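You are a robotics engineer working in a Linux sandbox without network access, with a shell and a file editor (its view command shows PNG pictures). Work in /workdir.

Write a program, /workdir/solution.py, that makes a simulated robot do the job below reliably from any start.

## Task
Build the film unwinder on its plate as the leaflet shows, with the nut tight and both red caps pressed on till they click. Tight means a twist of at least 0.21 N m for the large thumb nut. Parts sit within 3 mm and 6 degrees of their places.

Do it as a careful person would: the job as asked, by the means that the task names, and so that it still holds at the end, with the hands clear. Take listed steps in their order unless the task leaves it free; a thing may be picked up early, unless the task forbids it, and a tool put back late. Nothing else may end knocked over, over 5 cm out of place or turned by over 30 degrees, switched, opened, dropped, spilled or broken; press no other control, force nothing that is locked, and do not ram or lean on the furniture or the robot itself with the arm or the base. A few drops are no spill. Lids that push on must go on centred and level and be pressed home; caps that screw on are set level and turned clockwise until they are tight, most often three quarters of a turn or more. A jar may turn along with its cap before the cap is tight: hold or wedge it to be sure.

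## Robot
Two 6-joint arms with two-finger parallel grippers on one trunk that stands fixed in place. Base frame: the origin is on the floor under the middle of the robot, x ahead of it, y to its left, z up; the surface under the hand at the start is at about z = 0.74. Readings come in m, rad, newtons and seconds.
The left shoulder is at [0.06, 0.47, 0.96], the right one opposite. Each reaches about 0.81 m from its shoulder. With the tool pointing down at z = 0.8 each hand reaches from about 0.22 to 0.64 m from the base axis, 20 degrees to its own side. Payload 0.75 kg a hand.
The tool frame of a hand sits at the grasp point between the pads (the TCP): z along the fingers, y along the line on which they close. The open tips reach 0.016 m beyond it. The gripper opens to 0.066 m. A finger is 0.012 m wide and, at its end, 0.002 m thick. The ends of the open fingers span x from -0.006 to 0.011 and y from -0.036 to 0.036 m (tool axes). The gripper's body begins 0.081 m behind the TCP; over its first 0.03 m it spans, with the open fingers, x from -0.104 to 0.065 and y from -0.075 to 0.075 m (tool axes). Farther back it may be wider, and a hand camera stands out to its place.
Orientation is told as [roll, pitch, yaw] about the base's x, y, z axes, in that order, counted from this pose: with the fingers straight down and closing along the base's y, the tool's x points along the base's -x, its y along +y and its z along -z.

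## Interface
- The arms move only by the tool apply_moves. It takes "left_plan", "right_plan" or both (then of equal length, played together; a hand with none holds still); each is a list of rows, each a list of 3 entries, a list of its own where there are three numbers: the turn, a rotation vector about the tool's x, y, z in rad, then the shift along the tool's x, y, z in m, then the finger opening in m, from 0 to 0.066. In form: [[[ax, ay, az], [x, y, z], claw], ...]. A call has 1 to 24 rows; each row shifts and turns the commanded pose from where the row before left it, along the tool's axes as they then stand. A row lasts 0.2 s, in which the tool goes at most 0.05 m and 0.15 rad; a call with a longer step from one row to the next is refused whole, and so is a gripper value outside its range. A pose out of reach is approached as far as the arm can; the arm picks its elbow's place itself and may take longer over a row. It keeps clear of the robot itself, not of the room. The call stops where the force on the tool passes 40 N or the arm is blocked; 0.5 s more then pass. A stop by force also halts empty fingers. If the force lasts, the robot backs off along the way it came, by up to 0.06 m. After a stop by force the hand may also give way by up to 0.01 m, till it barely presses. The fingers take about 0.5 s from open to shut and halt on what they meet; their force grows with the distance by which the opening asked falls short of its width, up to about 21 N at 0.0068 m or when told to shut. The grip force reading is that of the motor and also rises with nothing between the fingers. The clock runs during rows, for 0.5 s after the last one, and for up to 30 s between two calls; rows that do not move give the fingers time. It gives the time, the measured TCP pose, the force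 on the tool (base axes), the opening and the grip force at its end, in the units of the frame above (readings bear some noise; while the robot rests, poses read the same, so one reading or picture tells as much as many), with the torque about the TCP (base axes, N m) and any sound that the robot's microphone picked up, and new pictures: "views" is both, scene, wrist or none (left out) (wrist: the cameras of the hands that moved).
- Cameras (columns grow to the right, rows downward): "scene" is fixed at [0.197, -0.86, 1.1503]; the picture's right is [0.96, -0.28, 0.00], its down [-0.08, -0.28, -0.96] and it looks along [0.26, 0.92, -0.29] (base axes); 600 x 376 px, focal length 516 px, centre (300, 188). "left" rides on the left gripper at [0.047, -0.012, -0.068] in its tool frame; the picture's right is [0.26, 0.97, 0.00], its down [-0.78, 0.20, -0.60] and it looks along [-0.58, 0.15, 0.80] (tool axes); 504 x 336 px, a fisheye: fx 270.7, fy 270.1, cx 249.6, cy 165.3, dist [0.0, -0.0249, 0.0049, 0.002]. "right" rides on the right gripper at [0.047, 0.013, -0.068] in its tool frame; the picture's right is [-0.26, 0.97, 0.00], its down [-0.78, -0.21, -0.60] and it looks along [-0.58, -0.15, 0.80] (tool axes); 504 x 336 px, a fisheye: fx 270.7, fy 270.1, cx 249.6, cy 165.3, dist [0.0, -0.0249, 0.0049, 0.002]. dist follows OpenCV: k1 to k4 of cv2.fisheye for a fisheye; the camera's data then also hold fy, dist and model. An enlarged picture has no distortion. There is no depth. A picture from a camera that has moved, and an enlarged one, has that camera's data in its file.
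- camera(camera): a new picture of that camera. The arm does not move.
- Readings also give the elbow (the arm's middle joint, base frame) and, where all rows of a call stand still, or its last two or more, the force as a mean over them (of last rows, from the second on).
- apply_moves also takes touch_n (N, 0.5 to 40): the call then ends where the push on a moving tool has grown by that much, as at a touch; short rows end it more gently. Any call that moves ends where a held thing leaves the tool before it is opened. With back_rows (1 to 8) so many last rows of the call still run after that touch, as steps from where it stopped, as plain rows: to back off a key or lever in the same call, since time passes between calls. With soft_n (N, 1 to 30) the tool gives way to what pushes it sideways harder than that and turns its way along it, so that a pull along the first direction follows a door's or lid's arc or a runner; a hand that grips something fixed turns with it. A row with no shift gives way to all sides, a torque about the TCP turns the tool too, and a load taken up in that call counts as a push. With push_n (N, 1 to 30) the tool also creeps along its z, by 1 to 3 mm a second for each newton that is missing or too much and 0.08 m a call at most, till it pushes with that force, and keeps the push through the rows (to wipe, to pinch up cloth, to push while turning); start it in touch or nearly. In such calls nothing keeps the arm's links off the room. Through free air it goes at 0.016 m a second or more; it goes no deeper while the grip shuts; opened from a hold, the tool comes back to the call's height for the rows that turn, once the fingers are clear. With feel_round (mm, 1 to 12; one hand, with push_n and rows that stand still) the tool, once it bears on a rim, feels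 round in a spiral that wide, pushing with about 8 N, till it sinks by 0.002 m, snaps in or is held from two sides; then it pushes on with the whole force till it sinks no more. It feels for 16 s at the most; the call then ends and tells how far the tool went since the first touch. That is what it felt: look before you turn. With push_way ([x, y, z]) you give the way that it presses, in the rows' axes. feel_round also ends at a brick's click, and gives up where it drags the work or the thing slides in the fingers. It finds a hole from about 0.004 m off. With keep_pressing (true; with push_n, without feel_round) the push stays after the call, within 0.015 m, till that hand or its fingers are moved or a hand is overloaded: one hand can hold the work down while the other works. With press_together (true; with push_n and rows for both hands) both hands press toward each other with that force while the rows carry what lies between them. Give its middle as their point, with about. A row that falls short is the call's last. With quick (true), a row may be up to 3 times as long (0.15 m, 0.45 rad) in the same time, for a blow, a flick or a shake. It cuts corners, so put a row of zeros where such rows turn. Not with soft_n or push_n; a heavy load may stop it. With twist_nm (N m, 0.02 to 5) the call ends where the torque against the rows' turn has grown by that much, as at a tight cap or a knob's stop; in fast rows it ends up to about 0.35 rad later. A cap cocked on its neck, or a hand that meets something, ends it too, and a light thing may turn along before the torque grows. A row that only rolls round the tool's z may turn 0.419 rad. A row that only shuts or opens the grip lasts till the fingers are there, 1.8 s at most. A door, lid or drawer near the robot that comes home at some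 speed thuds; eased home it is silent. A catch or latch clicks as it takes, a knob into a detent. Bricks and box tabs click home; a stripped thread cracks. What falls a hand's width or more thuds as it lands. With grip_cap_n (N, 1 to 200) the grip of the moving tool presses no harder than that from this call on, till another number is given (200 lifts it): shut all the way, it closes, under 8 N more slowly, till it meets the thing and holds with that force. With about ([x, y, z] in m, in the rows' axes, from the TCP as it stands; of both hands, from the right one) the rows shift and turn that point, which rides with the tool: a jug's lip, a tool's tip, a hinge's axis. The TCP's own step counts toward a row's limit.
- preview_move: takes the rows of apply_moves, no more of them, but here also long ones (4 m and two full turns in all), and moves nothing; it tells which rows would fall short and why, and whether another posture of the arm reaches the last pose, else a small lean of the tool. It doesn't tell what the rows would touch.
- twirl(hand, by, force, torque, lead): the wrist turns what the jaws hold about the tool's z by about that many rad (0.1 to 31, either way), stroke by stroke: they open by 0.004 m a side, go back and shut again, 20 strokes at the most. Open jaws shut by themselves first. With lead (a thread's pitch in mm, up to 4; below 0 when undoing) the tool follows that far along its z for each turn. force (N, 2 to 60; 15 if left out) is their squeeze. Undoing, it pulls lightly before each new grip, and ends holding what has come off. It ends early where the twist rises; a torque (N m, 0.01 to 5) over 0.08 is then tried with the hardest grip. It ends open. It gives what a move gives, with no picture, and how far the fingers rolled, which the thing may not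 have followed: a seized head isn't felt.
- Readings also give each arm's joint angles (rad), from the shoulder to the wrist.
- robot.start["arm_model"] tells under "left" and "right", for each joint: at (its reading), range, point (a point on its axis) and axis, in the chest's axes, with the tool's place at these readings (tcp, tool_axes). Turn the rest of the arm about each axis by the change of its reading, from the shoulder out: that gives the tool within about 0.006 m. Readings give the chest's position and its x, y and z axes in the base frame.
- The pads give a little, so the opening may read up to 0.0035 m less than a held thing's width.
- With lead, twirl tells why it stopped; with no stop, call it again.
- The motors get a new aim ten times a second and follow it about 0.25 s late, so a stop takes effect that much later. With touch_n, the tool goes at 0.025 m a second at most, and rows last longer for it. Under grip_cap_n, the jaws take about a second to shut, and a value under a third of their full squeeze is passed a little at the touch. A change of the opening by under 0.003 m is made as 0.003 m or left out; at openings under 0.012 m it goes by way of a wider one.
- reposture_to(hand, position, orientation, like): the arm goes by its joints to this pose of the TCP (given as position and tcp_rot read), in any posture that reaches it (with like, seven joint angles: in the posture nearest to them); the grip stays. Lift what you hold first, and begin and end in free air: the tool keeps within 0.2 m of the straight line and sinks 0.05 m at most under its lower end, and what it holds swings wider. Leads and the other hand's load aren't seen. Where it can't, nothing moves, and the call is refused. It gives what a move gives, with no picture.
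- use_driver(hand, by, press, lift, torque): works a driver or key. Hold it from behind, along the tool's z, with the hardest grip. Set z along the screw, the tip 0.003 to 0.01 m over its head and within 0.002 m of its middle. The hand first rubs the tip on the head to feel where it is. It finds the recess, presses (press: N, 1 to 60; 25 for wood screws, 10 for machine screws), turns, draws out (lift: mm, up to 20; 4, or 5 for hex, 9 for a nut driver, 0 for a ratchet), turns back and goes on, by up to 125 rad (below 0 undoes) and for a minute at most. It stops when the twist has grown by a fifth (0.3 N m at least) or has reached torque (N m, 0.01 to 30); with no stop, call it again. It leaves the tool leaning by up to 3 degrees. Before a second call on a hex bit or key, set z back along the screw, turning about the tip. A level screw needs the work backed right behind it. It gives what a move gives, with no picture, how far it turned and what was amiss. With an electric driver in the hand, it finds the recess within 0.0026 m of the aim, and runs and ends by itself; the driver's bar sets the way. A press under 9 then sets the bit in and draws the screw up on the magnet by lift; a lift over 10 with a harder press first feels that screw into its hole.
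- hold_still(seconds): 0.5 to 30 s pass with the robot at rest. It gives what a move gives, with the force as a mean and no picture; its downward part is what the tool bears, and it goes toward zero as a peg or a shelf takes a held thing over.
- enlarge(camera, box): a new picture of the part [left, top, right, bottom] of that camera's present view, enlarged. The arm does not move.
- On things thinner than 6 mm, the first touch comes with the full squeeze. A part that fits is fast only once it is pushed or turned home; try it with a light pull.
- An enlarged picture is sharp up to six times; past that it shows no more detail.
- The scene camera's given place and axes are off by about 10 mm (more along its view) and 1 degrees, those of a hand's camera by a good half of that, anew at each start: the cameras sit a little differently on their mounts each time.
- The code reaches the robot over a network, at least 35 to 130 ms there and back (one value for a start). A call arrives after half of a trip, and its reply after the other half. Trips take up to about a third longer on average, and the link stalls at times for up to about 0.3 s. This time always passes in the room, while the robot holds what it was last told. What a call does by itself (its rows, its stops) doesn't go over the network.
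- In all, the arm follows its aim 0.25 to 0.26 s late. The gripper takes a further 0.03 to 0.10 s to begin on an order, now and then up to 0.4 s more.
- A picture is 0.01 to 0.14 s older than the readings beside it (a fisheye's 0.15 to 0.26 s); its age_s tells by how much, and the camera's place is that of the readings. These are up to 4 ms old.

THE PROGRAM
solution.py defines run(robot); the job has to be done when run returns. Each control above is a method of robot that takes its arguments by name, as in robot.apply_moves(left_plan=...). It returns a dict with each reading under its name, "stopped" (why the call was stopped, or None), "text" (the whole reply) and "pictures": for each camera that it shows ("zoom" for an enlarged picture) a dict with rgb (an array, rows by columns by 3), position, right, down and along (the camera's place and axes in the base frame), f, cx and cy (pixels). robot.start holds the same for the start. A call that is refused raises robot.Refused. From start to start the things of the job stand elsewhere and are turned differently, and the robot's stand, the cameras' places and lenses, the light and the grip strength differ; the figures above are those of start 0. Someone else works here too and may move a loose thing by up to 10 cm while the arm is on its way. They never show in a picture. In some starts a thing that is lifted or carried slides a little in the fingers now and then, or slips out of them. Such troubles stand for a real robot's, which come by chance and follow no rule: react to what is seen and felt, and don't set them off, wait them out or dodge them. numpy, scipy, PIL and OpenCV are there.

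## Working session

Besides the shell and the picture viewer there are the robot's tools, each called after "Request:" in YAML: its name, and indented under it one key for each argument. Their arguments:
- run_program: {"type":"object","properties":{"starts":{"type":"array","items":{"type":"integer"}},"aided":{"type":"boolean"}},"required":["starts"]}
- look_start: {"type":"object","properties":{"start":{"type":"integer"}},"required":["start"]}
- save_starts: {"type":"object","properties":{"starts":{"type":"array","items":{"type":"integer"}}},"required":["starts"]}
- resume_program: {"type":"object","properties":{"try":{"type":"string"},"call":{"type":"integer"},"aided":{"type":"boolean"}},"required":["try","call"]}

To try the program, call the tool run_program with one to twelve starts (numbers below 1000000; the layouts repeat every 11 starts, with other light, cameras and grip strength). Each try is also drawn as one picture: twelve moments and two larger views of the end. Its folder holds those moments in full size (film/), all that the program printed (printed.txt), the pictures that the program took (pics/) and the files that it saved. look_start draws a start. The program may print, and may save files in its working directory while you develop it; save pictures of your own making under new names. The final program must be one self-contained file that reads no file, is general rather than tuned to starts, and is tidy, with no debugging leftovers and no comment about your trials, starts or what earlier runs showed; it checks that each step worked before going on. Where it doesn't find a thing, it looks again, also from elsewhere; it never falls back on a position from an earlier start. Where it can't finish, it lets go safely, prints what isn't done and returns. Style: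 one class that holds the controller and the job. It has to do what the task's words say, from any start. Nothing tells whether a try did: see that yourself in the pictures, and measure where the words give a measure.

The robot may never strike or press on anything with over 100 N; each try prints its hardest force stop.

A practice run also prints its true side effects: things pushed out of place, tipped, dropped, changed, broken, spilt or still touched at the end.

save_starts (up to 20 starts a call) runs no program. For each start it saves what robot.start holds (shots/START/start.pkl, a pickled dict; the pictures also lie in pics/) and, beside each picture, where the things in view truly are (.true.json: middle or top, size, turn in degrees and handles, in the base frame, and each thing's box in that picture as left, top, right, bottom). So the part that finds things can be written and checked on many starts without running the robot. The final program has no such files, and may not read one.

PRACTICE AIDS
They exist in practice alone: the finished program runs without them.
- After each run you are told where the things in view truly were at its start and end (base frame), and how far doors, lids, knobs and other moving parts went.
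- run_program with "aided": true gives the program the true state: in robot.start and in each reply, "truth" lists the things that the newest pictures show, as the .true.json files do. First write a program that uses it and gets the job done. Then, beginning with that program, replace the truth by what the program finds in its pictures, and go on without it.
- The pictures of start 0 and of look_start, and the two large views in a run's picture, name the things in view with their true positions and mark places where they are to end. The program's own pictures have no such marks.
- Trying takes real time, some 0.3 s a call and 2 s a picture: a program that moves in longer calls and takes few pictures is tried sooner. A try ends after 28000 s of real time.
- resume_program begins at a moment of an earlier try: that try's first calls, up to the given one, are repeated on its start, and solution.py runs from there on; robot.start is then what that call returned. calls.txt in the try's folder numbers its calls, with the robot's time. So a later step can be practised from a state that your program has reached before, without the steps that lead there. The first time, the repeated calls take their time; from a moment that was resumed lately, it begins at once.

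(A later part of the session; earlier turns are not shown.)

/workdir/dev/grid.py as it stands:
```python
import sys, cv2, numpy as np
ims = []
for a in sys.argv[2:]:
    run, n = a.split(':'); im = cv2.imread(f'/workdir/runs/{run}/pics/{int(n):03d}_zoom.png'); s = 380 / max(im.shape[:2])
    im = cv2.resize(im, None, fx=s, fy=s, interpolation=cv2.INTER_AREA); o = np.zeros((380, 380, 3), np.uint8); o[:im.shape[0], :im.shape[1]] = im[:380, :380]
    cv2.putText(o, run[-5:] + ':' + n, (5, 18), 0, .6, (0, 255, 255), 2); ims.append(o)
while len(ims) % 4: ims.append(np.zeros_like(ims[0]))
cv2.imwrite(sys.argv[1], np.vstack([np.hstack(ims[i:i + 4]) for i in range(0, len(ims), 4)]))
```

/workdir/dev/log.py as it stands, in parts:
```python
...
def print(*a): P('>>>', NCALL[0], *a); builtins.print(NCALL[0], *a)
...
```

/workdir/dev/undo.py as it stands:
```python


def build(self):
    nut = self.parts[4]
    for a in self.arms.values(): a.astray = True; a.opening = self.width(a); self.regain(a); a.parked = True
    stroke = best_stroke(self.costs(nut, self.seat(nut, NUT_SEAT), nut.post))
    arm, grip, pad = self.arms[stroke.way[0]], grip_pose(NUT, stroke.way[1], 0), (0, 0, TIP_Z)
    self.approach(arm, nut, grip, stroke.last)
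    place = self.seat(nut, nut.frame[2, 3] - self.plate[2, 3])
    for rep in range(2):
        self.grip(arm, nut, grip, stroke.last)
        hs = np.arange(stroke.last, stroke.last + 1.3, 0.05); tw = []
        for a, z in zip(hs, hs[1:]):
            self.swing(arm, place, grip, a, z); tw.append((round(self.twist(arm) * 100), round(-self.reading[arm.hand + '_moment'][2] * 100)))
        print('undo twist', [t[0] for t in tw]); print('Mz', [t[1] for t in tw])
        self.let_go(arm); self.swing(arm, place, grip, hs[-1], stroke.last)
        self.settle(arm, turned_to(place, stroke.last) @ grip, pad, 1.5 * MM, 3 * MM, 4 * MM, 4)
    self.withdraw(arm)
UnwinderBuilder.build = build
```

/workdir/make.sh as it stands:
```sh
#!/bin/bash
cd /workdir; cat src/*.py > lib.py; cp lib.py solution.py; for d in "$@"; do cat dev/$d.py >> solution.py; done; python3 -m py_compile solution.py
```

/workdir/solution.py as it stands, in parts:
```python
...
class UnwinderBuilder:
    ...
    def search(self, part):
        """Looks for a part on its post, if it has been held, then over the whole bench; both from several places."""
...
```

```bash
cd /workdir && sed -e 's/^def build(self):/_build = UnwinderBuilder.build\ndef build(self):\n    _build(self); print("felt", np.round(self.parts[4].twists[-8:], 2).tolist(), "clicked", [p.clicked for p in self.parts[-2:]])/' -e '/a.astray = True/d' -e "s/; print('Mz'.*//" dev/undo.py > dev/undo2.py && ./make.sh undo2 && tail -22 solution.py
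```

```text
def run(robot):
    UnwinderBuilder(robot).build()


_build = UnwinderBuilder.build
def build(self):
    _build(self); print("felt", np.round(self.parts[4].twists[-8:], 2).tolist(), "clicked", [p.clicked for p in self.parts[-2:]])
    nut = self.parts[4]
    stroke = best_stroke(self.costs(nut, self.seat(nut, NUT_SEAT), nut.post))
    arm, grip, pad = self.arms[stroke.way[0]], grip_pose(NUT, stroke.way[1], 0), (0, 0, TIP_Z)
    self.approach(arm, nut, grip, stroke.last)
    place = self.seat(nut, nut.frame[2, 3] - self.plate[2, 3])
    for rep in range(2):
        self.grip(arm, nut, grip, stroke.last)
        hs = np.arange(stroke.last, stroke.last + 1.3, 0.05); tw = []
        for a, z in zip(hs, hs[1:]):
            self.swing(arm, place, grip, a, z); tw.append((round(self.twist(arm) * 100), round(-self.reading[arm.hand + '_moment'][2] * 100)))
        print('undo twist', [t[0] for t in tw])
        self.let_go(arm); self.swing(arm, place, grip, hs[-1], stroke.last)
        self.settle(arm, turned_to(place, stroke.last) @ grip, pad, 1.5 * MM, 3 * MM, 4 * MM, 4)
    self.withdraw(arm)
UnwinderBuilder.build = build
```

Request:
run_program:
  starts: [97003,97010]

```text
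start 97003: the program ran to its end; ended at 939 s after 842 calls; force stops 0; side effects: none; picture: runs/059_start97003/film.png
truly, at the start (base frame, m): brake washer middle [0.537, 0.033, 0.744], turned -77.0 degrees; roll hub middle [0.281, -0.255, 0.756], turned 80.0 degrees; guard film roll middle [0.323, 0.079, 0.755], turned -94.0 degrees; clamp disc middle [0.278, -0.118, 0.747], turned -156.0 degrees; black guide roller middle [0.321, -0.008, 0.762], turned 78.0 degrees; white guide roller middle [0.484, -0.299, 0.762], turned 29.0 degrees; large thumb nut middle [0.583, -0.062, 0.747], turned -56.0 degrees; red end cap middle [0.394, -0.083, 0.747], turned 139.0 degrees; red end cap middle [0.409, -0.269, 0.747], turned -51.0 degrees; yellow lead middle [0.326, 0.179, 0.743]; yellow plug middle [0.451, 0.157, 0.746], turned 90.0 degrees; yellow plug middle [0.451, 0.201, 0.746], turned 90.0 degrees; blue lead middle [0.326, 0.267, 0.743]; blue plug middle [0.451, 0.245, 0.746], turned 90.0 degrees; blue plug middle [0.451, 0.289, 0.746], turned 90.0 degrees; red tape gun middle [0.409, -0.421, 0.769], turned 10.0 degrees
truly, at the end (base frame, m): brake washer middle [0.48, -0.07, 0.752], turned -87.0 degrees; roll hub middle [0.48, -0.07, 0.772], turned -144.0 degrees; guard film roll middle [0.479, -0.07, 0.774], turned -104.0 degrees; clamp disc middle [0.479, -0.07, 0.796], turned -175.0 degrees; black guide roller middle [0.447, -0.167, 0.77], turned 52.0 degrees; white guide roller middle [0.513, -0.167, 0.77], turned 140.0 degrees; large thumb nut middle [0.48, -0.07, 0.811], turned 73.0 degrees; red end cap middle [0.513, -0.167, 0.801], turned 149.0 degrees; red end cap middle [0.447, -0.167, 0.801], turned -61.0 degrees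; yellow plug middle [0.451, 0.157, 0.746], turned 90.0 degrees; unwinder leaflet middle [0.756, -0.092, 0.873], turned -97.0 degrees; red lead middle [0.326, 0.355, 0.743]; blue lead middle [0.326, 0.267, 0.743]; yellow plug middle [0.451, 0.201, 0.746], turned 90.0 degrees; yellow lead middle [0.326, 0.179, 0.743]; red plug middle [0.451, 0.333, 0.746], turned 90.0 degrees
truly, parts that move: brown carton left bottom flap turns from 90 (shut) to 0 (open) degrees: 0 at the start, 0 to 0 on the way, 0 at the end; brown carton left wall turns from 90 (shut) to 0 (open) degrees: 2 at the start, 2 to 2 on the way, 2 at the end; brown carton left top flap turns from 90 (shut) to 0 (open) degrees: 0 at the start, 0 to 0 on the way, 0 at the end
Mishap: the right arm stopped: stopped in row 4 (right hand): the held thing left the tool; the commanded pose is now the measured one.
The film unwinder is built.
felt [0.04, -0.01, -0.03, -0.03, 0.18, 0.28, 0.36, 0.29] clicked [True, True]
undo twist [-40, -27, -35, -35, -26, -25, -31, -23, -15, -20, -17, -17, -16, -18, -16, -10, 1, -7, -8, -10, -3, -2, -1, -2, -2]
undo twist [-5, -1, -7, 4, -2, -9, -10, -6, 0, -1, -7, 5, 2, -7, 1, 4, -1, -6, 6, 1, 0, -4, -4, 2, -9]

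start 97010: the program ran to its end; ended at 881 s after 783 calls; force stops 0; side effects: none; picture: runs/059_start97010/film.png
truly, at the start (base frame, m): brake washer middle [0.605, 0.219, 0.744], turned 96.0 degrees; roll hub middle [0.314, -0.094, 0.756], turned -85.0 degrees; guard film roll middle [0.386, 0.209, 0.755], turned 17.0 degrees; clamp disc middle [0.326, 0.041, 0.747], turned 85.0 degrees; black guide roller middle [0.515, -0.081, 0.762], turned -125.0 degrees; white guide roller middle [0.587, -0.134, 0.762], turned 42.0 degrees; large thumb nut middle [0.412, 0.06, 0.747], turned -45.0 degrees; red end cap middle [0.63, 0.087, 0.747], turned -104.0 degrees; red end cap middle [0.441, -0.051, 0.747], turned -60.0 degrees; red tape gun middle [0.459, -0.271, 0.769], turned 10.0 degrees; yellow lead middle [0.376, 0.329, 0.743]; yellow plug middle [0.501, 0.307, 0.746], turned 90.0 degrees; yellow plug middle [0.501, 0.351, 0.746], turned 90.0 degrees; blue lead middle [0.376, 0.417, 0.743]; blue plug middle [0.501, 0.395, 0.746], turned 90.0 degrees; brown carton left bottom flap middle [0.33, -0.435, 0.748], turned to 0.0 degrees (shut 90.0, open 0.0)
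truly, at the end (base frame, m): brake washer middle [0.53, 0.08, 0.752], turned 35.0 degrees; roll hub middle [0.531, 0.08, 0.772], turned -59.0 degrees; guard film roll middle [0.531, 0.079, 0.774], turned 52.0 degrees; clamp disc middle [0.53, 0.08, 0.796], turned 103.0 degrees; black guide roller middle [0.497, -0.017, 0.77], turned -124.0 degrees; white guide roller middle [0.563, -0.017, 0.77], turned 101.0 degrees; large thumb nut middle [0.53, 0.08, 0.811], turned 75.0 degrees; red end cap middle [0.497, -0.017, 0.801], turned -36.0 degrees; red end cap middle [0.563, -0.017, 0.801], turned -4.0 degrees; yellow plug middle [0.501, 0.307, 0.746], turned 90.0 degrees; brown carton left bottom flap middle [0.33, -0.435, 0.748], turned to 0.0 degrees (shut 90.0, open 0.0); unwinder leaflet middle [0.781, -0.062, 0.873], turned -86.0 degrees; brown carton front bottom flap middle [0.326, -0.465, 0.742], turned to 0.0 degrees (shut 90.0, open 0.0); yellow plug middle [0.501, 0.351, 0.746], turned 90.0 degrees; brown carton left wall middle [0.405, -0.435, 0.748], turned to 2.0 degrees (shut 90.0, open 0.0); yellow lead middle [0.376, 0.329, 0.743]
truly, parts that move: brown carton left bottom flap turns from 90 (shut) to 0 (open) degrees: 0 at the start, 0 to 0 on the way, 0 at the end; brown carton left wall turns from 90 (shut) to 0 (open) degrees: 2 at the start, 2 to 2 on the way, 2 at the end; brown carton front bottom flap turns from 90 (shut) to 0 (open) degrees: 0 at the start, 0 to 0 on the way, 0 at the end; brown carton left top flap turns from 90 (shut) to 0 (open) degrees: 0 at the start, 0 to 0 on the way, 0 at the end; brown carton back bottom flap turns from 90 (shut) to 0 (open) degrees: 0 at the start, 0 to 0 on the way, 0 at the end
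The film unwinder is built.
felt [-0.05, 0.06, -0.04, 0.04, 0.2, 0.31, 0.3, 0.32] clicked [True, True]
undo twist [-40, -31, -34, -43, -26, -17, -33, -31, -22, -29, -16, -14, -11, -7, -17, -16, -7, -2, -5, -17, -2, -2, -1, -3, -11]
undo twist [2, -8, 2, 6, -6, 2, 0, -1, -1, -4, 1, -1, -4, 2, -3, -2, -5, 1, 1, -1, -3, -1, 1, -2, -5]
```

```bash
cd /workdir && ./make.sh && cmp solution.py bak/final_058.py && echo restored && python3 - <<'E'
import ast, re
s = open('solution.py').read(); t = ast.parse(s)
names = set()
for n in ast.walk(t):
    if isinstance(n, (ast.FunctionDef, ast.ClassDef)): names.add(n.name)
for n in t.body:
    if isinstance(n, ast.Assign):
        names |= {x.id for tg in n.targets for x in ast.walk(tg) if isinstance(x, ast.Name)}
print('unused:', [n for n in names if len(re.findall(r'\b' + n + r'\b', s)) < 2])
print('classes:', [n.name for n in t.body if isinstance(n, ast.ClassDef)])
print([l for l in s.splitlines() if re.search(r'\b(truth|aided|trial|debug|TODO|earlier run|open\(|pickle|start \d)', l)])
print([l.strip() for l in s.splitlines() if 'print(' in l])
E
```

```text
restored
unused: ['run', '__init__']
classes: ['Mishap', 'UnwinderBuilder']
[]
['print(f"Mishap: {mishap}.")', 'print("The film unwinder is built.")', 'print(f"Giving up: {mishap}. Not fitted: {\', \'.join(missing)}.")', 'print(f"The hands could not be parked: {mishap}.")']
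```

Request:
run_program:
  starts: [98001,98002,98003,98004,98005,98006,98007,98008,98009,98010,98011]

```text
start 98001: the program ran to its end; ended at 871 s after 735 calls; force stops 0; side effects: none; picture: runs/060_start98001/film.png
truly, at the start (base frame, m): brake washer middle [0.302, -0.053, 0.744], turned 84.0 degrees; roll hub middle [0.318, -0.261, 0.756], turned -88.0 degrees; guard film roll middle [0.334, 0.071, 0.755], turned -61.0 degrees; clamp disc middle [0.507, 0.069, 0.747], turned -151.0 degrees; black guide roller middle [0.344, -0.154, 0.762], turned -97.0 degrees; white guide roller middle [0.369, -0.097, 0.762], turned -70.0 degrees; large thumb nut middle [0.514, -0.272, 0.747], turned 14.0 degrees; red end cap middle [0.616, -0.184, 0.747], turned 154.0 degrees; red end cap middle [0.587, -0.117, 0.747], turned 85.0 degrees; yellow lead middle [0.326, 0.179, 0.743]; yellow plug middle [0.451, 0.157, 0.746], turned 90.0 degrees; yellow plug middle [0.451, 0.201, 0.746], turned 90.0 degrees; blue lead middle [0.326, 0.267, 0.743]; blue plug middle [0.451, 0.245, 0.746], turned 90.0 degrees; blue plug middle [0.451, 0.289, 0.746], turned 90.0 degrees; red plug middle [0.451, 0.333, 0.746], turned 90.0 degrees
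truly, at the end (base frame, m): brake washer middle [0.48, -0.07, 0.752], turned 66.0 degrees; roll hub middle [0.48, -0.07, 0.772], turned -78.0 degrees; guard film roll middle [0.48, -0.07, 0.774], turned -78.0 degrees; clamp disc middle [0.48, -0.07, 0.796], turned 148.0 degrees; black guide roller middle [0.447, -0.167, 0.77], turned -114.0 degrees; white guide roller middle [0.513, -0.167, 0.77], turned -87.0 degrees; large thumb nut middle [0.48, -0.07, 0.81], turned 11.0 degrees; red end cap middle [0.447, -0.167, 0.801], turned -172.0 degrees; red end cap middle [0.513, -0.167, 0.801], turned 83.0 degrees; red lead middle [0.326, 0.355, 0.743]; blue lead middle [0.326, 0.267, 0.743]; red tape gun middle [0.409, -0.421, 0.769], turned 10.0 degrees; yellow lead middle [0.326, 0.179, 0.743]; red plug middle [0.451, 0.333, 0.746], turned 90.0 degrees; red plug middle [0.451, 0.377, 0.746], turned 90.0 degrees; blue plug middle [0.451, 0.289, 0.746], turned 90.0 degrees
truly, parts that move: brown carton left bottom flap turns from 90 (shut) to 0 (open) degrees: 0 at the start, 0 to 0 on the way, 0 at the end; brown carton left wall turns from 90 (shut) to 0 (open) degrees: 2 at the start, 2 to 2 on the way, 2 at the end; brown carton left top flap turns from 90 (shut) to 0 (open) degrees: 0 at the start, 0 to 0 on the way, 0 at the end
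Mishap: the thumb nut is not held.
The film unwinder is built.

start 98002: the program ran to its end; ended at 830 s after 737 calls; force stops 0; side effects: none; picture: runs/060_start98002/film.png
truly, at the start (base frame, m): brake washer middle [0.608, -0.058, 0.744], turned 115.0 degrees; roll hub middle [0.324, -0.2, 0.756], turned -88.0 degrees; guard film roll middle [0.321, 0.085, 0.755], turned -180.0 degrees; clamp disc middle [0.291, -0.048, 0.747], turned 150.0 degrees; black guide roller middle [0.466, -0.212, 0.762], turned -1.0 degrees; white guide roller middle [0.605, -0.289, 0.762], turned 0.0 degrees; large thumb nut middle [0.592, -0.167, 0.747], turned -163.0 degrees; red end cap middle [0.551, 0.15, 0.747], turned 108.0 degrees; red end cap middle [0.507, 0.142, 0.747], turned 76.0 degrees; yellow lead middle [0.326, 0.229, 0.743]; red tape gun middle [0.409, -0.371, 0.769], turned 10.0 degrees; yellow plug middle [0.451, 0.207, 0.746], turned 90.0 degrees; blue lead middle [0.326, 0.317, 0.743]; yellow plug middle [0.451, 0.251, 0.746], turned 90.0 degrees; blue plug middle [0.451, 0.295, 0.746], turned 90.0 degrees; blue plug middle [0.451, 0.339, 0.746], turned 90.0 degrees
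truly, at the end (base frame, m): roll hub middle [0.48, -0.02, 0.772], turned -154.0 degrees; guard film roll middle [0.481, -0.019, 0.774], turned 161.0 degrees; clamp disc middle [0.48, -0.021, 0.796], turned 132.0 degrees; black guide roller middle [0.447, -0.117, 0.77], turned 7.0 degrees; white guide roller middle [0.513, -0.117, 0.77], turned 19.0 degrees; large thumb nut middle [0.48, -0.02, 0.81], turned -156.0 degrees; red end cap middle [0.447, -0.117, 0.801], turned 21.0 degrees; red end cap middle [0.513, -0.117, 0.801], turned -10.0 degrees; blue lead middle [0.326, 0.317, 0.743]; red lead middle [0.326, 0.405, 0.743]; red tape gun middle [0.409, -0.371, 0.769], turned 10.0 degrees; yellow lead middle [0.326, 0.229, 0.743]; blue plug middle [0.451, 0.339, 0.746], turned 90.0 degrees; red plug middle [0.451, 0.383, 0.746], turned 90.0 degrees; brown carton left bottom flap middle [0.28, -0.535, 0.748], turned to 0.0 degrees (shut 90.0, open 0.0); blue plug middle [0.451, 0.295, 0.746], turned 90.0 degrees
truly, parts that move: brown carton left bottom flap turns from 90 (shut) to 0 (open) degrees: 0 at the start, 0 to 0 on the way, 0 at the end; brown carton left wall turns from 90 (shut) to 0 (open) degrees: 2 at the start, 2 to 2 on the way, 2 at the end; brown carton left top flap turns from 90 (shut) to 0 (open) degrees: 0 at the start, 0 to 0 on the way, 0 at the end; brown carton front bottom flap turns from 90 (shut) to 0 (open) degrees: 0 at the start, 0 to 0 on the way, 0 at the end
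The film unwinder is built.

start 98003: the program ran to its end; ended at 781 s after 669 calls; force stops 0; side effects: none; picture: runs/060_start98003/film.png
truly, at the start (base frame, m): brake washer middle [0.214, -0.134, 0.744], turned -169.0 degrees; roll hub middle [0.311, -0.288, 0.756], turned -145.0 degrees; guard film roll middle [0.315, 0.017, 0.755], turned -127.0 degrees; clamp disc middle [0.318, -0.136, 0.747], turned -34.0 degrees; black guide roller middle [0.594, -0.138, 0.762], turned 55.0 degrees; white guide roller middle [0.431, -0.008, 0.762], turned -2.0 degrees; large thumb nut middle [0.601, -0.224, 0.747], turned -117.0 degrees; red end cap middle [0.556, -0.323, 0.747], turned -91.0 degrees; red end cap middle [0.595, -0.346, 0.747], turned 45.0 degrees; red tape gun middle [0.409, -0.471, 0.769], turned 10.0 degrees; yellow lead middle [0.326, 0.129, 0.743]; yellow plug middle [0.451, 0.107, 0.746], turned 90.0 degrees; blue lead middle [0.326, 0.217, 0.743]; yellow plug middle [0.451, 0.151, 0.746], turned 90.0 degrees; blue plug middle [0.451, 0.195, 0.746], turned 90.0 degrees; brown carton left top flap middle [0.43, -0.635, 0.748], turned to 0.0 degrees (shut 90.0, open 0.0)
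truly, at the end (base frame, m): brake washer middle [0.481, -0.12, 0.752], turned -82.0 degrees; roll hub middle [0.48, -0.12, 0.772], turned -136.0 degrees; guard film roll middle [0.481, -0.12, 0.774], turned -154.0 degrees; clamp disc middle [0.481, -0.12, 0.796], turned -42.0 degrees; black guide roller middle [0.447, -0.217, 0.77], turned 12.0 degrees; white guide roller middle [0.513, -0.217, 0.77], turned -25.0 degrees; large thumb nut middle [0.48, -0.12, 0.81], turned -106.0 degrees; red end cap middle [0.447, -0.217, 0.801], turned -31.0 degrees; red end cap middle [0.513, -0.217, 0.801], turned 88.0 degrees; red lead middle [0.326, 0.305, 0.743]; blue lead middle [0.326, 0.217, 0.743]; red tape gun middle [0.409, -0.471, 0.769], turned 10.0 degrees; white plug middle [0.451, 0.371, 0.746], turned 90.0 degrees; red plug middle [0.451, 0.327, 0.746], turned 90.0 degrees; red plug middle [0.451, 0.283, 0.746], turned 90.0 degrees; blue plug middle [0.451, 0.239, 0.746], turned 90.0 degrees
truly, parts that move: brown carton left top flap turns from 90 (shut) to 0 (open) degrees: 0 at the start, 0 to 0 on the way, 0 at the end
The film unwinder is built.

start 98004: the program ran to its end; ended at 767 s after 680 calls; force stops 0; side effects: none; picture: runs/060_start98004/film.png
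truly, at the start (base frame, m): brake washer middle [0.537, 0.033, 0.744], turned -77.0 degrees; roll hub middle [0.281, -0.255, 0.756], turned 80.0 degrees; guard film roll middle [0.323, 0.079, 0.755], turned -94.0 degrees; clamp disc middle [0.278, -0.118, 0.747], turned -156.0 degrees; black guide roller middle [0.321, -0.008, 0.762], turned 78.0 degrees; white guide roller middle [0.484, -0.299, 0.762], turned 29.0 degrees; large thumb nut middle [0.583, -0.062, 0.747], turned -56.0 degrees; red end cap middle [0.394, -0.083, 0.747], turned 139.0 degrees; red end cap middle [0.409, -0.268, 0.747], turned -51.0 degrees; yellow lead middle [0.326, 0.179, 0.743]; yellow plug middle [0.451, 0.157, 0.746], turned 90.0 degrees; yellow plug middle [0.451, 0.201, 0.746], turned 90.0 degrees; blue lead middle [0.326, 0.267, 0.743]; blue plug middle [0.451, 0.245, 0.746], turned 90.0 degrees; red tape gun middle [0.409, -0.421, 0.769], turned 10.0 degrees; blue plug middle [0.451, 0.289, 0.746], turned 90.0 degrees
truly, at the end (base frame, m): brake washer middle [0.48, -0.07, 0.752], turned -86.0 degrees; roll hub middle [0.479, -0.07, 0.772], turned 80.0 degrees; guard film roll middle [0.479, -0.069, 0.774], turned -103.0 degrees; clamp disc middle [0.479, -0.07, 0.796], turned 180.0 degrees; black guide roller middle [0.447, -0.167, 0.77], turned 52.0 degrees; white guide roller middle [0.513, -0.166, 0.77], turned 81.0 degrees; large thumb nut middle [0.48, -0.07, 0.81], turned -42.0 degrees; red end cap middle [0.513, -0.167, 0.801], turned 149.0 degrees; red end cap middle [0.447, -0.167, 0.801], turned -34.0 degrees; red lead middle [0.326, 0.355, 0.743]; blue lead middle [0.326, 0.267, 0.743]; red tape gun middle [0.409, -0.421, 0.769], turned 10.0 degrees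; yellow lead middle [0.326, 0.179, 0.743]; red plug middle [0.451, 0.333, 0.746], turned 90.0 degrees; red plug middle [0.451, 0.377, 0.746], turned 90.0 degrees; blue plug middle [0.451, 0.289, 0.746], turned 90.0 degrees
truly, parts that move: brown carton left bottom flap turns from 90 (shut) to 0 (open) degrees: 0 at the start, 0 to 0 on the way, 0 at the end; brown carton left wall turns from 90 (shut) to 0 (open) degrees: 2 at the start, 2 to 2 on the way, 2 at the end; brown carton left top flap turns from 90 (shut) to 0 (open) degrees: 0 at the start, 0 to 0 on the way, 0 at the end
The film unwinder is built.

start 98005: the program ran to its end; ended at 769 s after 697 calls; force stops 0; side effects: none; picture: runs/060_start98005/film.png
truly, at the start (base frame, m): brake washer middle [0.445, -0.154, 0.744], turned -165.0 degrees; roll hub middle [0.335, -0.287, 0.756], turned 96.0 degrees; guard film roll middle [0.314, 0.02, 0.755], turned -119.0 degrees; clamp disc middle [0.333, -0.137, 0.747], turned 108.0 degrees; black guide roller middle [0.562, 0.002, 0.762], turned 99.0 degrees; white guide roller middle [0.442, -0.335, 0.762], turned 60.0 degrees; large thumb nut middle [0.649, -0.236, 0.747], turned 131.0 degrees; red end cap middle [0.434, -0.232, 0.747], turned -77.0 degrees; red end cap middle [0.62, -0.18, 0.747], turned 100.0 degrees; red tape gun middle [0.459, -0.471, 0.769], turned 10.0 degrees; yellow lead middle [0.376, 0.129, 0.743]; yellow plug middle [0.501, 0.107, 0.746], turned 90.0 degrees; blue lead middle [0.376, 0.217, 0.743]; yellow plug middle [0.501, 0.151, 0.746], turned 90.0 degrees; blue plug middle [0.501, 0.195, 0.746], turned 90.0 degrees; blue plug middle [0.501, 0.239, 0.746], turned 90.0 degrees
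truly, at the end (base frame, m): brake washer middle [0.531, -0.12, 0.752], turned -148.0 degrees; roll hub middle [0.53, -0.12, 0.772], turned 102.0 degrees; guard film roll middle [0.53, -0.12, 0.774], turned -138.0 degrees; clamp disc middle [0.531, -0.12, 0.796], turned 90.0 degrees; black guide roller middle [0.498, -0.217, 0.77], turned 22.0 degrees; white guide roller middle [0.563, -0.217, 0.77], turned 68.0 degrees; large thumb nut middle [0.53, -0.12, 0.81], turned 139.0 degrees; red end cap middle [0.563, -0.217, 0.801], turned -85.0 degrees; red end cap middle [0.497, -0.217, 0.801], turned 113.0 degrees; red lead middle [0.376, 0.305, 0.743]; blue lead middle [0.376, 0.217, 0.743]; red tape gun middle [0.459, -0.471, 0.769], turned 10.0 degrees; white plug middle [0.501, 0.371, 0.746], turned 90.0 degrees; red plug middle [0.501, 0.327, 0.746], turned 90.0 degrees; red plug middle [0.501, 0.283, 0.746], turned 90.0 degrees; yellow lead middle [0.376, 0.129, 0.743]
truly, parts that move: brown carton left bottom flap turns from 90 (shut) to 0 (open) degrees: 0 at the start, 0 to 0 on the way, 0 at the end; brown carton left wall turns from 90 (shut) to 0 (open) degrees: 2 at the start, 2 to 2 on the way, 2 at the end; brown carton left top flap turns from 90 (shut) to 0 (open) degrees: 0 at the start, 0 to 0 on the way, 0 at the end
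The film unwinder is built.

start 98006: the program ran to its end; ended at 803 s after 706 calls; force stops 0; side effects: none; picture: runs/060_start98006/film.png
truly, at the start (base frame, m): brake washer middle [0.555, 0.226, 0.744], turned 171.0 degrees; roll hub middle [0.322, -0.11, 0.756], turned 178.0 degrees; guard film roll middle [0.339, 0.222, 0.755], turned -103.0 degrees; clamp disc middle [0.365, 0.028, 0.747], turned -82.0 degrees; black guide roller middle [0.464, 0.167, 0.762], turned -61.0 degrees; white guide roller middle [0.563, -0.122, 0.762], turned 123.0 degrees; large thumb nut middle [0.624, 0.106, 0.747], turned -106.0 degrees; red end cap middle [0.404, -0.065, 0.747], turned -33.0 degrees; red end cap middle [0.479, -0.116, 0.747], turned -99.0 degrees; red tape gun middle [0.459, -0.271, 0.769], turned 10.0 degrees; yellow lead middle [0.376, 0.329, 0.743]; blue lead middle [0.376, 0.417, 0.743]; yellow plug middle [0.501, 0.307, 0.746], turned 90.0 degrees; yellow plug middle [0.501, 0.351, 0.746], turned 90.0 degrees; blue plug middle [0.501, 0.395, 0.746], turned 90.0 degrees; blue plug middle [0.501, 0.439, 0.746], turned 90.0 degrees
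truly, at the end (base frame, m): brake washer middle [0.53, 0.08, 0.752], turned 154.0 degrees; roll hub middle [0.53, 0.08, 0.772], turned -152.0 degrees; guard film roll middle [0.531, 0.079, 0.774], turned -53.0 degrees; clamp disc middle [0.53, 0.08, 0.796], turned -74.0 degrees; black guide roller middle [0.497, -0.016, 0.77], turned -128.0 degrees; white guide roller middle [0.563, -0.017, 0.77], turned 175.0 degrees; large thumb nut middle [0.53, 0.08, 0.81], turned -45.0 degrees; red end cap middle [0.563, -0.017, 0.801], turned 19.0 degrees; red end cap middle [0.497, -0.017, 0.801], turned -48.0 degrees; brown carton left bottom flap middle [0.33, -0.435, 0.748], turned to 0.0 degrees (shut 90.0, open 0.0); yellow lead middle [0.376, 0.329, 0.743]; brown carton front bottom flap middle [0.326, -0.465, 0.742], turned to 0.0 degrees (shut 90.0, open 0.0); blue lead middle [0.376, 0.417, 0.743]; brown carton left wall middle [0.405, -0.435, 0.748], turned to 2.0 degrees (shut 90.0, open 0.0); red lead middle [0.376, 0.505, 0.743]; red tape gun middle [0.459, -0.271, 0.769], turned 10.0 degrees
truly, parts that move: brown carton left bottom flap turns from 90 (shut) to 0 (open) degrees: 0 at the start, 0 to 0 on the way, 0 at the end; brown carton left wall turns from 90 (shut) to 0 (open) degrees: 2 at the start, 2 to 2 on the way, 2 at the end; brown carton front bottom flap turns from 90 (shut) to 0 (open) degrees: 0 at the start, 0 to 0 on the way, 0 at the end; brown carton left top flap turns from 90 (shut) to 0 (open) degrees: 0 at the start, 0 to 0 on the way, 0 at the end; brown carton back bottom flap turns from 90 (shut) to 0 (open) degrees: 0 at the start, 0 to 0 on the way, 0 at the end
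The film unwinder is built.

start 98007: the program ran to its end; ended at 818 s after 731 calls; force stops 0; side effects: none; picture: runs/060_start98007/film.png
truly, at the start (base frame, m): brake washer middle [0.44, -0.259, 0.744], turned -57.0 degrees; roll hub middle [0.333, -0.249, 0.756], turned 10.0 degrees; guard film roll middle [0.315, 0.035, 0.755], turned -89.0 degrees; clamp disc middle [0.279, -0.119, 0.747], turned -4.0 degrees; black guide roller middle [0.578, -0.254, 0.762], turned -31.0 degrees; white guide roller middle [0.52, 0.03, 0.762], turned -19.0 degrees; large thumb nut middle [0.614, -0.179, 0.747], turned 96.0 degrees; red end cap middle [0.603, 0.061, 0.747], turned -168.0 degrees; red end cap middle [0.597, -0.089, 0.747], turned 30.0 degrees; red tape gun middle [0.409, -0.421, 0.769], turned 10.0 degrees; yellow lead middle [0.326, 0.179, 0.743]; yellow plug middle [0.451, 0.157, 0.746], turned 90.0 degrees; yellow plug middle [0.451, 0.201, 0.746], turned 90.0 degrees; blue plug middle [0.451, 0.245, 0.746], turned 90.0 degrees; blue lead middle [0.326, 0.267, 0.743]; blue plug middle [0.451, 0.289, 0.746], turned 90.0 degrees
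truly, at the end (base frame, m): brake washer middle [0.481, -0.07, 0.752], turned -40.0 degrees; roll hub middle [0.481, -0.07, 0.772], turned 18.0 degrees; guard film roll middle [0.482, -0.069, 0.774], turned -97.0 degrees; clamp disc middle [0.481, -0.07, 0.796], turned -22.0 degrees; black guide roller middle [0.447, -0.168, 0.77], turned -22.0 degrees; white guide roller middle [0.514, -0.167, 0.77], turned -79.0 degrees; large thumb nut middle [0.48, -0.07, 0.81], turned 114.0 degrees; red end cap middle [0.513, -0.167, 0.801], turned 55.0 degrees; red end cap middle [0.447, -0.167, 0.801], turned 79.0 degrees; red lead middle [0.326, 0.355, 0.743]; blue lead middle [0.326, 0.267, 0.743]; red tape gun middle [0.409, -0.421, 0.769], turned 10.0 degrees; yellow lead middle [0.326, 0.179, 0.743]; red plug middle [0.451, 0.333, 0.746], turned 90.0 degrees; red plug middle [0.451, 0.377, 0.746], turned 90.0 degrees; blue plug middle [0.451, 0.289, 0.746], turned 90.0 degrees
truly, parts that move: brown carton left top flap turns from 90 (shut) to 0 (open) degrees: 0 at the start, 0 to 0 on the way, 0 at the end; brown carton left bottom flap turns from 90 (shut) to 0 (open) degrees: 0 at the start, 0 to 0 on the way, 0 at the end; brown carton left wall turns from 90 (shut) to 0 (open) degrees: 2 at the start, 2 to 2 on the way, 2 at the end; brown carton front bottom flap turns from 90 (shut) to 0 (open) degrees: 0 at the start, 0 to 0 on the way, 0 at the end
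The film unwinder is built.

start 98008: the program ran to its end; ended at 973 s after 825 calls; force stops 0; side effects: none; picture: runs/060_start98008/film.png
truly, at the start (base frame, m): brake washer middle [0.424, 0.032, 0.744], turned -34.0 degrees; roll hub middle [0.324, -0.214, 0.756], turned -90.0 degrees; guard film roll middle [0.327, 0.106, 0.755], turned -91.0 degrees; clamp disc middle [0.361, -0.072, 0.747], turned 7.0 degrees; black guide roller middle [0.485, 0.09, 0.762], turned 97.0 degrees; white guide roller middle [0.473, -0.221, 0.762], turned 107.0 degrees; large thumb nut middle [0.52, 0.16, 0.747], turned 76.0 degrees; red end cap middle [0.437, 0.128, 0.747], turned 168.0 degrees; red end cap middle [0.554, -0.215, 0.747], turned 167.0 degrees; yellow lead middle [0.376, 0.229, 0.743]; blue lead middle [0.376, 0.317, 0.743]; yellow plug middle [0.501, 0.207, 0.746], turned 90.0 degrees; yellow plug middle [0.501, 0.251, 0.746], turned 90.0 degrees; blue plug middle [0.501, 0.295, 0.746], turned 90.0 degrees; blue plug middle [0.501, 0.339, 0.746], turned 90.0 degrees; red lead middle [0.376, 0.405, 0.743]
truly, at the end (base frame, m): brake washer middle [0.53, -0.02, 0.752], turned -43.0 degrees; roll hub middle [0.53, -0.02, 0.772], turned -13.0 degrees; guard film roll middle [0.53, -0.019, 0.774], turned -110.0 degrees; clamp disc middle [0.53, -0.02, 0.796], turned -63.0 degrees; black guide roller middle [0.498, -0.116, 0.77], turned 26.0 degrees; white guide roller middle [0.563, -0.116, 0.77], turned 141.0 degrees; large thumb nut middle [0.53, -0.02, 0.81], turned -28.0 degrees; red end cap middle [0.497, -0.117, 0.801], turned 82.0 degrees; red end cap middle [0.563, -0.117, 0.801], turned 174.0 degrees; blue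 lead middle [0.376, 0.317, 0.743]; red lead middle [0.376, 0.405, 0.743]; yellow lead middle [0.376, 0.229, 0.743]; brown carton left bottom flap middle [0.33, -0.535, 0.748], turned to 0.0 degrees (shut 90.0, open 0.0); red tape gun middle [0.459, -0.371, 0.769], turned 10.0 degrees; brown carton front bottom flap middle [0.326, -0.565, 0.742], turned to 0.0 degrees (shut 90.0, open 0.0); brown carton left wall middle [0.405, -0.535, 0.748], turned to 2.0 degrees (shut 90.0, open 0.0)
truly, parts that move: brown carton left bottom flap turns from 90 (shut) to 0 (open) degrees: 0 at the start, 0 to 0 on the way, 0 at the end; brown carton front bottom flap turns from 90 (shut) to 0 (open) degrees: 0 at the start, 0 to 0 on the way, 0 at the end; brown carton left wall turns from 90 (shut) to 0 (open) degrees: 2 at the start, 2 to 2 on the way, 2 at the end; brown carton left top flap turns from 90 (shut) to 0 (open) degrees: 0 at the start, 0 to 0 on the way, 0 at the end
The film unwinder is built.

start 98009: the program ran to its end; ended at 837 s after 725 calls; force stops 0; side effects: none; picture: runs/060_start98009/film.png
truly, at the start (base frame, m): brake washer middle [0.648, -0.139, 0.744], turned 5.0 degrees; roll hub middle [0.372, -0.259, 0.756], turned -97.0 degrees; guard film roll middle [0.306, 0.059, 0.755], turned 111.0 degrees; clamp disc middle [0.41, -0.114, 0.747], turned -60.0 degrees; black guide roller middle [0.505, -0.245, 0.762], turned -79.0 degrees; white guide roller middle [0.272, -0.209, 0.762], turned -142.0 degrees; large thumb nut middle [0.469, 0.017, 0.747], turned -141.0 degrees; red end cap middle [0.421, 0.08, 0.747], turned 132.0 degrees; red end cap middle [0.319, -0.09, 0.747], turned -132.0 degrees;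 yellow lead middle [0.376, 0.179, 0.743]; yellow plug middle [0.501, 0.157, 0.746], turned 90.0 degrees; yellow plug middle [0.501, 0.201, 0.746], turned 90.0 degrees; blue lead middle [0.376, 0.267, 0.743]; blue plug middle [0.501, 0.245, 0.746], turned 90.0 degrees; blue plug middle [0.501, 0.289, 0.746], turned 90.0 degrees; red tape gun middle [0.459, -0.421, 0.769], turned 10.0 degrees
truly, at the end (base frame, m): roll hub middle [0.53, -0.07, 0.772], turned -11.0 degrees; guard film roll middle [0.531, -0.069, 0.774], turned 88.0 degrees; clamp disc middle [0.53, -0.07, 0.796], turned -60.0 degrees; black guide roller middle [0.497, -0.167, 0.77], turned -70.0 degrees; white guide roller middle [0.563, -0.167, 0.77], turned -160.0 degrees; large thumb nut middle [0.53, -0.07, 0.81], turned -151.0 degrees; red end cap middle [0.563, -0.167, 0.801], turned 106.0 degrees; red end cap middle [0.497, -0.167, 0.801], turned -149.0 degrees; red lead middle [0.376, 0.355, 0.743]; blue lead middle [0.376, 0.267, 0.743]; red tape gun middle [0.459, -0.421, 0.769], turned 10.0 degrees; yellow lead middle [0.376, 0.179, 0.743]; brown carton left bottom flap middle [0.33, -0.585, 0.748], turned to 0.0 degrees (shut 90.0, open 0.0); blue plug middle [0.501, 0.245, 0.746], turned 90.0 degrees; brown carton left wall middle [0.405, -0.585, 0.748], turned to 2.0 degrees (shut 90.0, open 0.0); brown carton front bottom flap middle [0.326, -0.615, 0.742], turned to 0.0 degrees (shut 90.0, open 0.0)
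truly, parts that move: brown carton left bottom flap turns from 90 (shut) to 0 (open) degrees: 0 at the start, 0 to 0 on the way, 0 at the end; brown carton left wall turns from 90 (shut) to 0 (open) degrees: 2 at the start, 2 to 2 on the way, 2 at the end; brown carton left top flap turns from 90 (shut) to 0 (open) degrees: 0 at the start, 0 to 0 on the way, 0 at the end; brown carton front bottom flap turns from 90 (shut) to 0 (open) degrees: 0 at the start, 0 to 0 on the way, 0 at the end
Mishap: the hand met something at the film roll.
Mishap: the film roll is not where it was seen.
The film unwinder is built.

start 98010: the program ran to its end; ended at 775 s after 695 calls; force stops 0; side effects: none; picture: runs/060_start98010/film.png
truly, at the start (base frame, m): brake washer middle [0.625, -0.157, 0.744], turned 161.0 degrees; roll hub middle [0.28, -0.224, 0.756], turned -105.0 degrees; guard film roll middle [0.322, 0.089, 0.755], turned -88.0 degrees; clamp disc middle [0.248, -0.064, 0.747], turned -46.0 degrees; black guide roller middle [0.474, -0.236, 0.762], turned -136.0 degrees; white guide roller middle [0.625, -0.224, 0.762], turned -103.0 degrees; large thumb nut middle [0.367, -0.096, 0.747], turned 87.0 degrees; red end cap middle [0.524, -0.284, 0.747], turned -118.0 degrees; red end cap middle [0.606, -0.048, 0.747], turned -148.0 degrees; red tape gun middle [0.409, -0.421, 0.769], turned 10.0 degrees; yellow lead middle [0.326, 0.179, 0.743]; yellow plug middle [0.451, 0.157, 0.746], turned 90.0 degrees; yellow plug middle [0.451, 0.201, 0.746], turned 90.0 degrees; blue plug middle [0.451, 0.245, 0.746], turned 90.0 degrees; blue lead middle [0.326, 0.267, 0.743]; blue plug middle [0.451, 0.289, 0.746], turned 90.0 degrees
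truly, at the end (base frame, m): roll hub middle [0.48, -0.069, 0.772], turned -114.0 degrees; guard film roll middle [0.48, -0.069, 0.774], turned -91.0 degrees; clamp disc middle [0.48, -0.069, 0.796], turned -60.0 degrees; black guide roller middle [0.447, -0.166, 0.77], turned -130.0 degrees; white guide roller middle [0.513, -0.166, 0.77], turned -96.0 degrees; large thumb nut middle [0.48, -0.07, 0.81], turned 67.0 degrees; red end cap middle [0.513, -0.167, 0.801], turned -100.0 degrees; red end cap middle [0.447, -0.167, 0.801], turned 126.0 degrees; red lead middle [0.326, 0.355, 0.743]; blue lead middle [0.326, 0.267, 0.743]; red tape gun middle [0.409, -0.421, 0.769], turned 10.0 degrees; yellow lead middle [0.326, 0.179, 0.743]; red plug middle [0.451, 0.333, 0.746], turned 90.0 degrees; red plug middle [0.451, 0.377, 0.746], turned 90.0 degrees; blue plug middle [0.451, 0.289, 0.746], turned 90.0 degrees; white plug middle [0.451, 0.421, 0.746], turned 90.0 degrees
truly, parts that move: brown carton left bottom flap turns from 90 (shut) to 0 (open) degrees: 0 at the start, 0 to 0 on the way, 0 at the end; brown carton left wall turns from 90 (shut) to 0 (open) degrees: 2 at the start, 2 to 2 on the way, 2 at the end; brown carton left top flap turns from 90 (shut) to 0 (open) degrees: 0 at the start, 0 to 0 on the way, 0 at the end
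Mishap: the clamp disc is not where it was seen.
The film unwinder is built.

start 98011: the program ran to its end; ended at 878 s after 748 calls; force stops 0; side effects: none; picture: runs/060_start98011/film.png
truly, at the start (base frame, m): brake washer middle [0.605, 0.219, 0.744], turned 96.0 degrees; roll hub middle [0.314, -0.094, 0.756], turned -85.0 degrees; guard film roll middle [0.386, 0.209, 0.755], turned 17.0 degrees; clamp disc middle [0.326, 0.041, 0.747], turned 85.0 degrees; black guide roller middle [0.515, -0.081, 0.762], turned -125.0 degrees; white guide roller middle [0.587, -0.133, 0.762], turned 42.0 degrees; large thumb nut middle [0.412, 0.061, 0.747], turned -45.0 degrees; red end cap middle [0.63, 0.088, 0.747], turned -104.0 degrees; red end cap middle [0.442, -0.051, 0.747], turned -60.0 degrees; red tape gun middle [0.459, -0.271, 0.769], turned 10.0 degrees; brown carton left bottom flap middle [0.33, -0.435, 0.748], turned to 0.0 degrees (shut 90.0, open 0.0); brown carton left wall middle [0.405, -0.435, 0.748], turned to 2.0 degrees (shut 90.0, open 0.0); yellow lead middle [0.376, 0.329, 0.743]; brown carton front bottom flap middle [0.326, -0.465, 0.742], turned to 0.0 degrees (shut 90.0, open 0.0); brown carton left top flap middle [0.48, -0.435, 0.748], turned to 0.0 degrees (shut 90.0, open 0.0); brown carton middle [0.405, -0.465, 0.742], turned -90.0 degrees
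truly, at the end (base frame, m): brake washer middle [0.53, 0.08, 0.752], turned 35.0 degrees; roll hub middle [0.53, 0.08, 0.772], turned -59.0 degrees; guard film roll middle [0.531, 0.079, 0.774], turned 50.0 degrees; clamp disc middle [0.53, 0.08, 0.796], turned 102.0 degrees; black guide roller middle [0.496, -0.017, 0.77], turned -124.0 degrees; white guide roller middle [0.563, -0.017, 0.77], turned 102.0 degrees; large thumb nut middle [0.53, 0.08, 0.81], turned 55.0 degrees; red end cap middle [0.497, -0.017, 0.801], turned -38.0 degrees; red end cap middle [0.563, -0.017, 0.801], turned -8.0 degrees; brown carton left bottom flap middle [0.33, -0.435, 0.748], turned to 0.0 degrees (shut 90.0, open 0.0); yellow lead middle [0.376, 0.329, 0.743]; brown carton front bottom flap middle [0.326, -0.465, 0.742], turned to 0.0 degrees (shut 90.0, open 0.0); blue lead middle [0.376, 0.417, 0.743]; brown carton left wall middle [0.405, -0.435, 0.748], turned to 2.0 degrees (shut 90.0, open 0.0); brown carton middle [0.405, -0.465, 0.742], turned -90.0 degrees; red lead middle [0.376, 0.505, 0.743]
truly, parts that move: brown carton left bottom flap turns from 90 (shut) to 0 (open) degrees: 0 at the start, 0 to 0 on the way, 0 at the end; brown carton left wall turns from 90 (shut) to 0 (open) degrees: 2 at the start, 2 to 2 on the way, 2 at the end; brown carton front bottom flap turns from 90 (shut) to 0 (open) degrees: 0 at the start, 0 to 0 on the way, 0 at the end; brown carton left top flap turns from 90 (shut) to 0 (open) degrees: 0 at the start, 0 to 0 on the way, 0 at the end; brown carton back bottom flap turns from 90 (shut) to 0 (open) degrees: 0 at the start, 0 to 0 on the way, 0 at the end
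Mishap: the thumb nut is not where it was seen.
The film unwinder is built.
```

```bash
cd /workdir && for s in 98001 98009; do echo $s; grep enlarge runs/060_start$s/calls.txt | awk '{printf "%s ", $1}' | cut -c1-330; echo; ls runs/060_start$s/pics | grep zoom.png | cut -c1-3 | tr '\n' ' ' | cut -c1-330; echo; done
```

```text
98001
3 6 9 12 16 19 22 25 28 31 36 39 42 45 48 53 57 71 73 100 104 109 124 126 155 159 163 182 184 220 225 229 246 248 272 277 281 296 298 323 327 331 350 359 368 378 388 397 406 415 426 435 467 473 475 478 483 510 515 533 535 566 570 574 593 595 638 642 646 661 663 682 686 690 705 707 732 

003 007 010 014 019 022 026 029 033 036 043 046 050 053 057 064 068 085 087 118 123 128 146 148 180 184 189 210 212 251 256 261 279 281 306 312 316 332 334 361 365 369 390 400 410 421 432 441 451 461 473 482 516 522 524 527 532 560 565 584 586 618 622 626 645 647 692 696 700 715 717 737 741 745 760 762 788 

98009
3 6 9 12 16 19 22 25 28 31 36 39 42 45 48 53 57 72 74 108 112 116 135 137 166 170 175 187 192 195 198 201 205 209 226 228 256 260 264 278 280 302 306 310 326 328 349 353 356 370 376 382 388 397 403 409 415 423 430 440 448 457 463 470 492 510 515 531 533 559 563 567 585 587 619 623 627 643 645 671 675 680 697 699 722 

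003 006 010 013 019 022 026 029 033 036 043 046 050 053 057 064 069 086 088 127 132 137 158 160 192 197 202 216 221 225 228 231 236 240 258 261 290 295 299 314 316 339 343 347 364 366 389 393 396 411 418 424 431 441 447 454 460 469 476 487 496 505 512 519 542 561 566 582 584 611 615 619 637 639 672 676 680 697 699 725 730 735 75
```

```bash
cd /workdir && A=060_start98001; B=060_start98009; python3 dev/grid.py v/a.png $A:334 $A:361 $A:482 $A:516 $A:522 $A:524 $A:527 $A:532 $B:197 $B:202 $B:216 $B:240; sed -n 430,476p runs/$A/calls.txt | awk '{printf "%s:%s ", $1, substr($4,1,4)}'; cmp solution.py bak/final_058.py && echo final in place
```

```text
430:appl 431:appl 432:appl 433:appl 434:hold 435:enla 436:appl 437:appl 438:appl 439:appl 440:appl 441:appl 442:appl 443:appl 444:appl 445:appl 446:appl 447:appl 448:appl 449:appl 450:appl 451:appl 452:appl 453:appl 454:appl 455:appl 456:appl 457:appl 458:appl 459:appl 460:appl 461:appl 462:appl 463:appl 464:appl 465:appl 466:hold 467:enla 468:appl 469:appl 470:appl 471:appl 472:hold 473:enla 474:hold 475:enla 476:appl final in place
```

View /workdir/v/a.png

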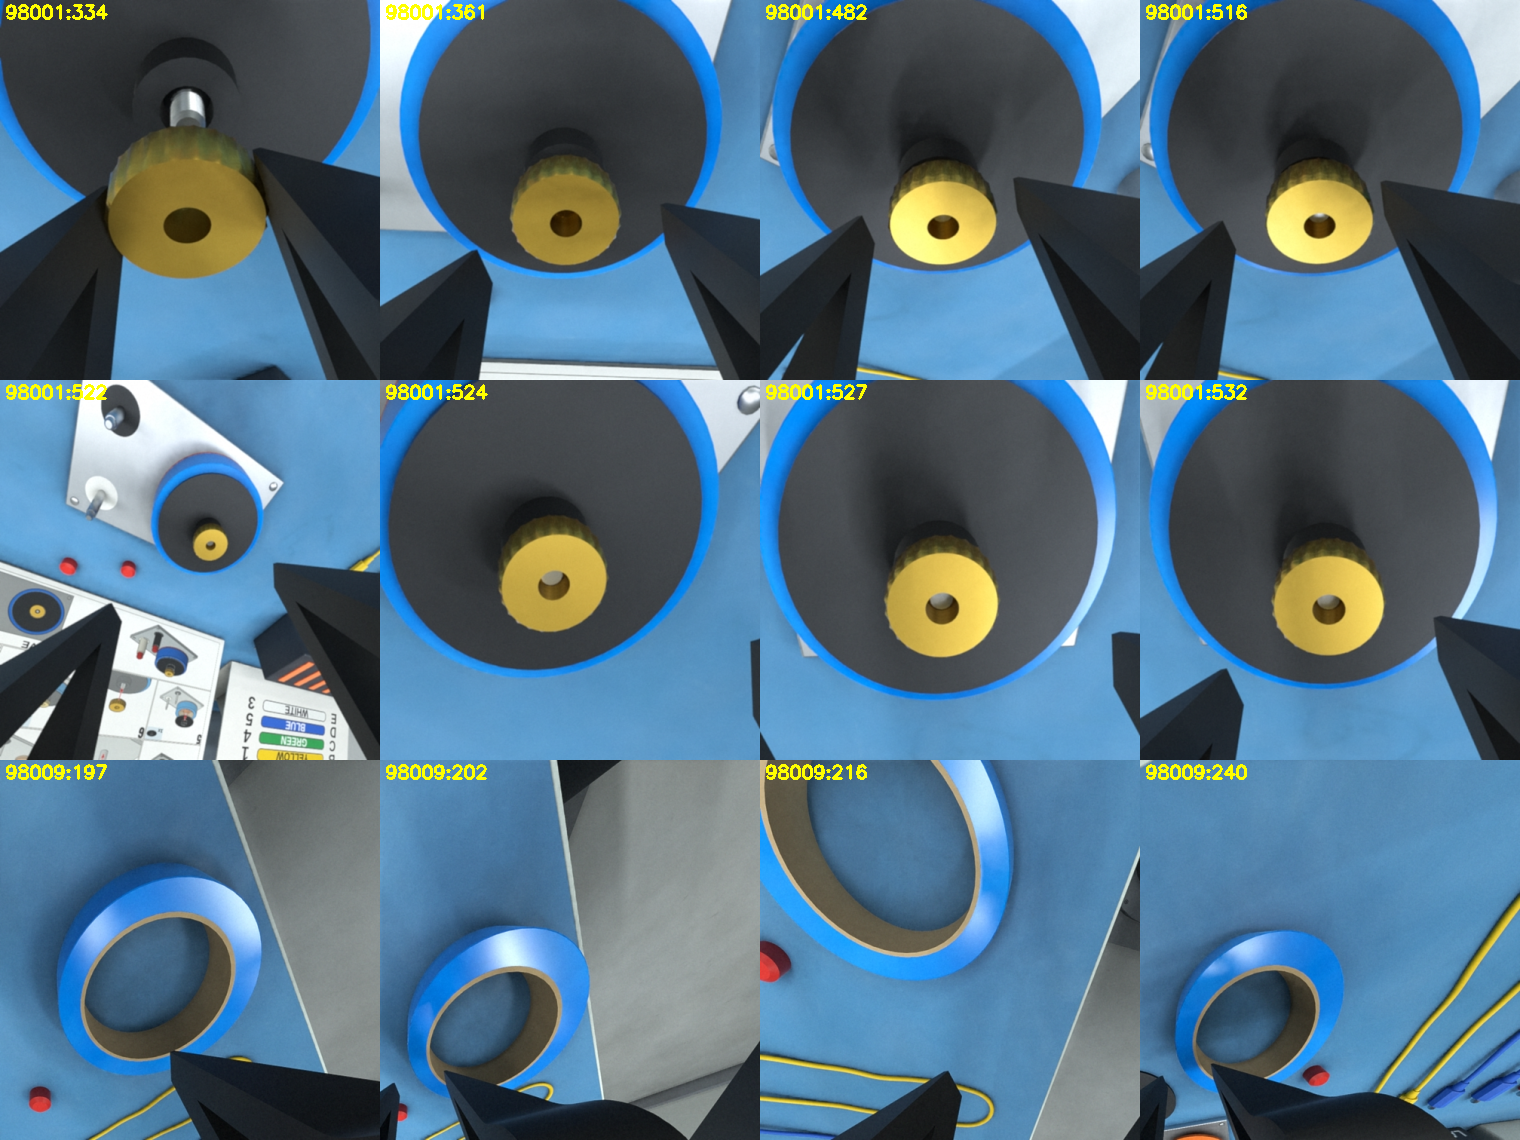

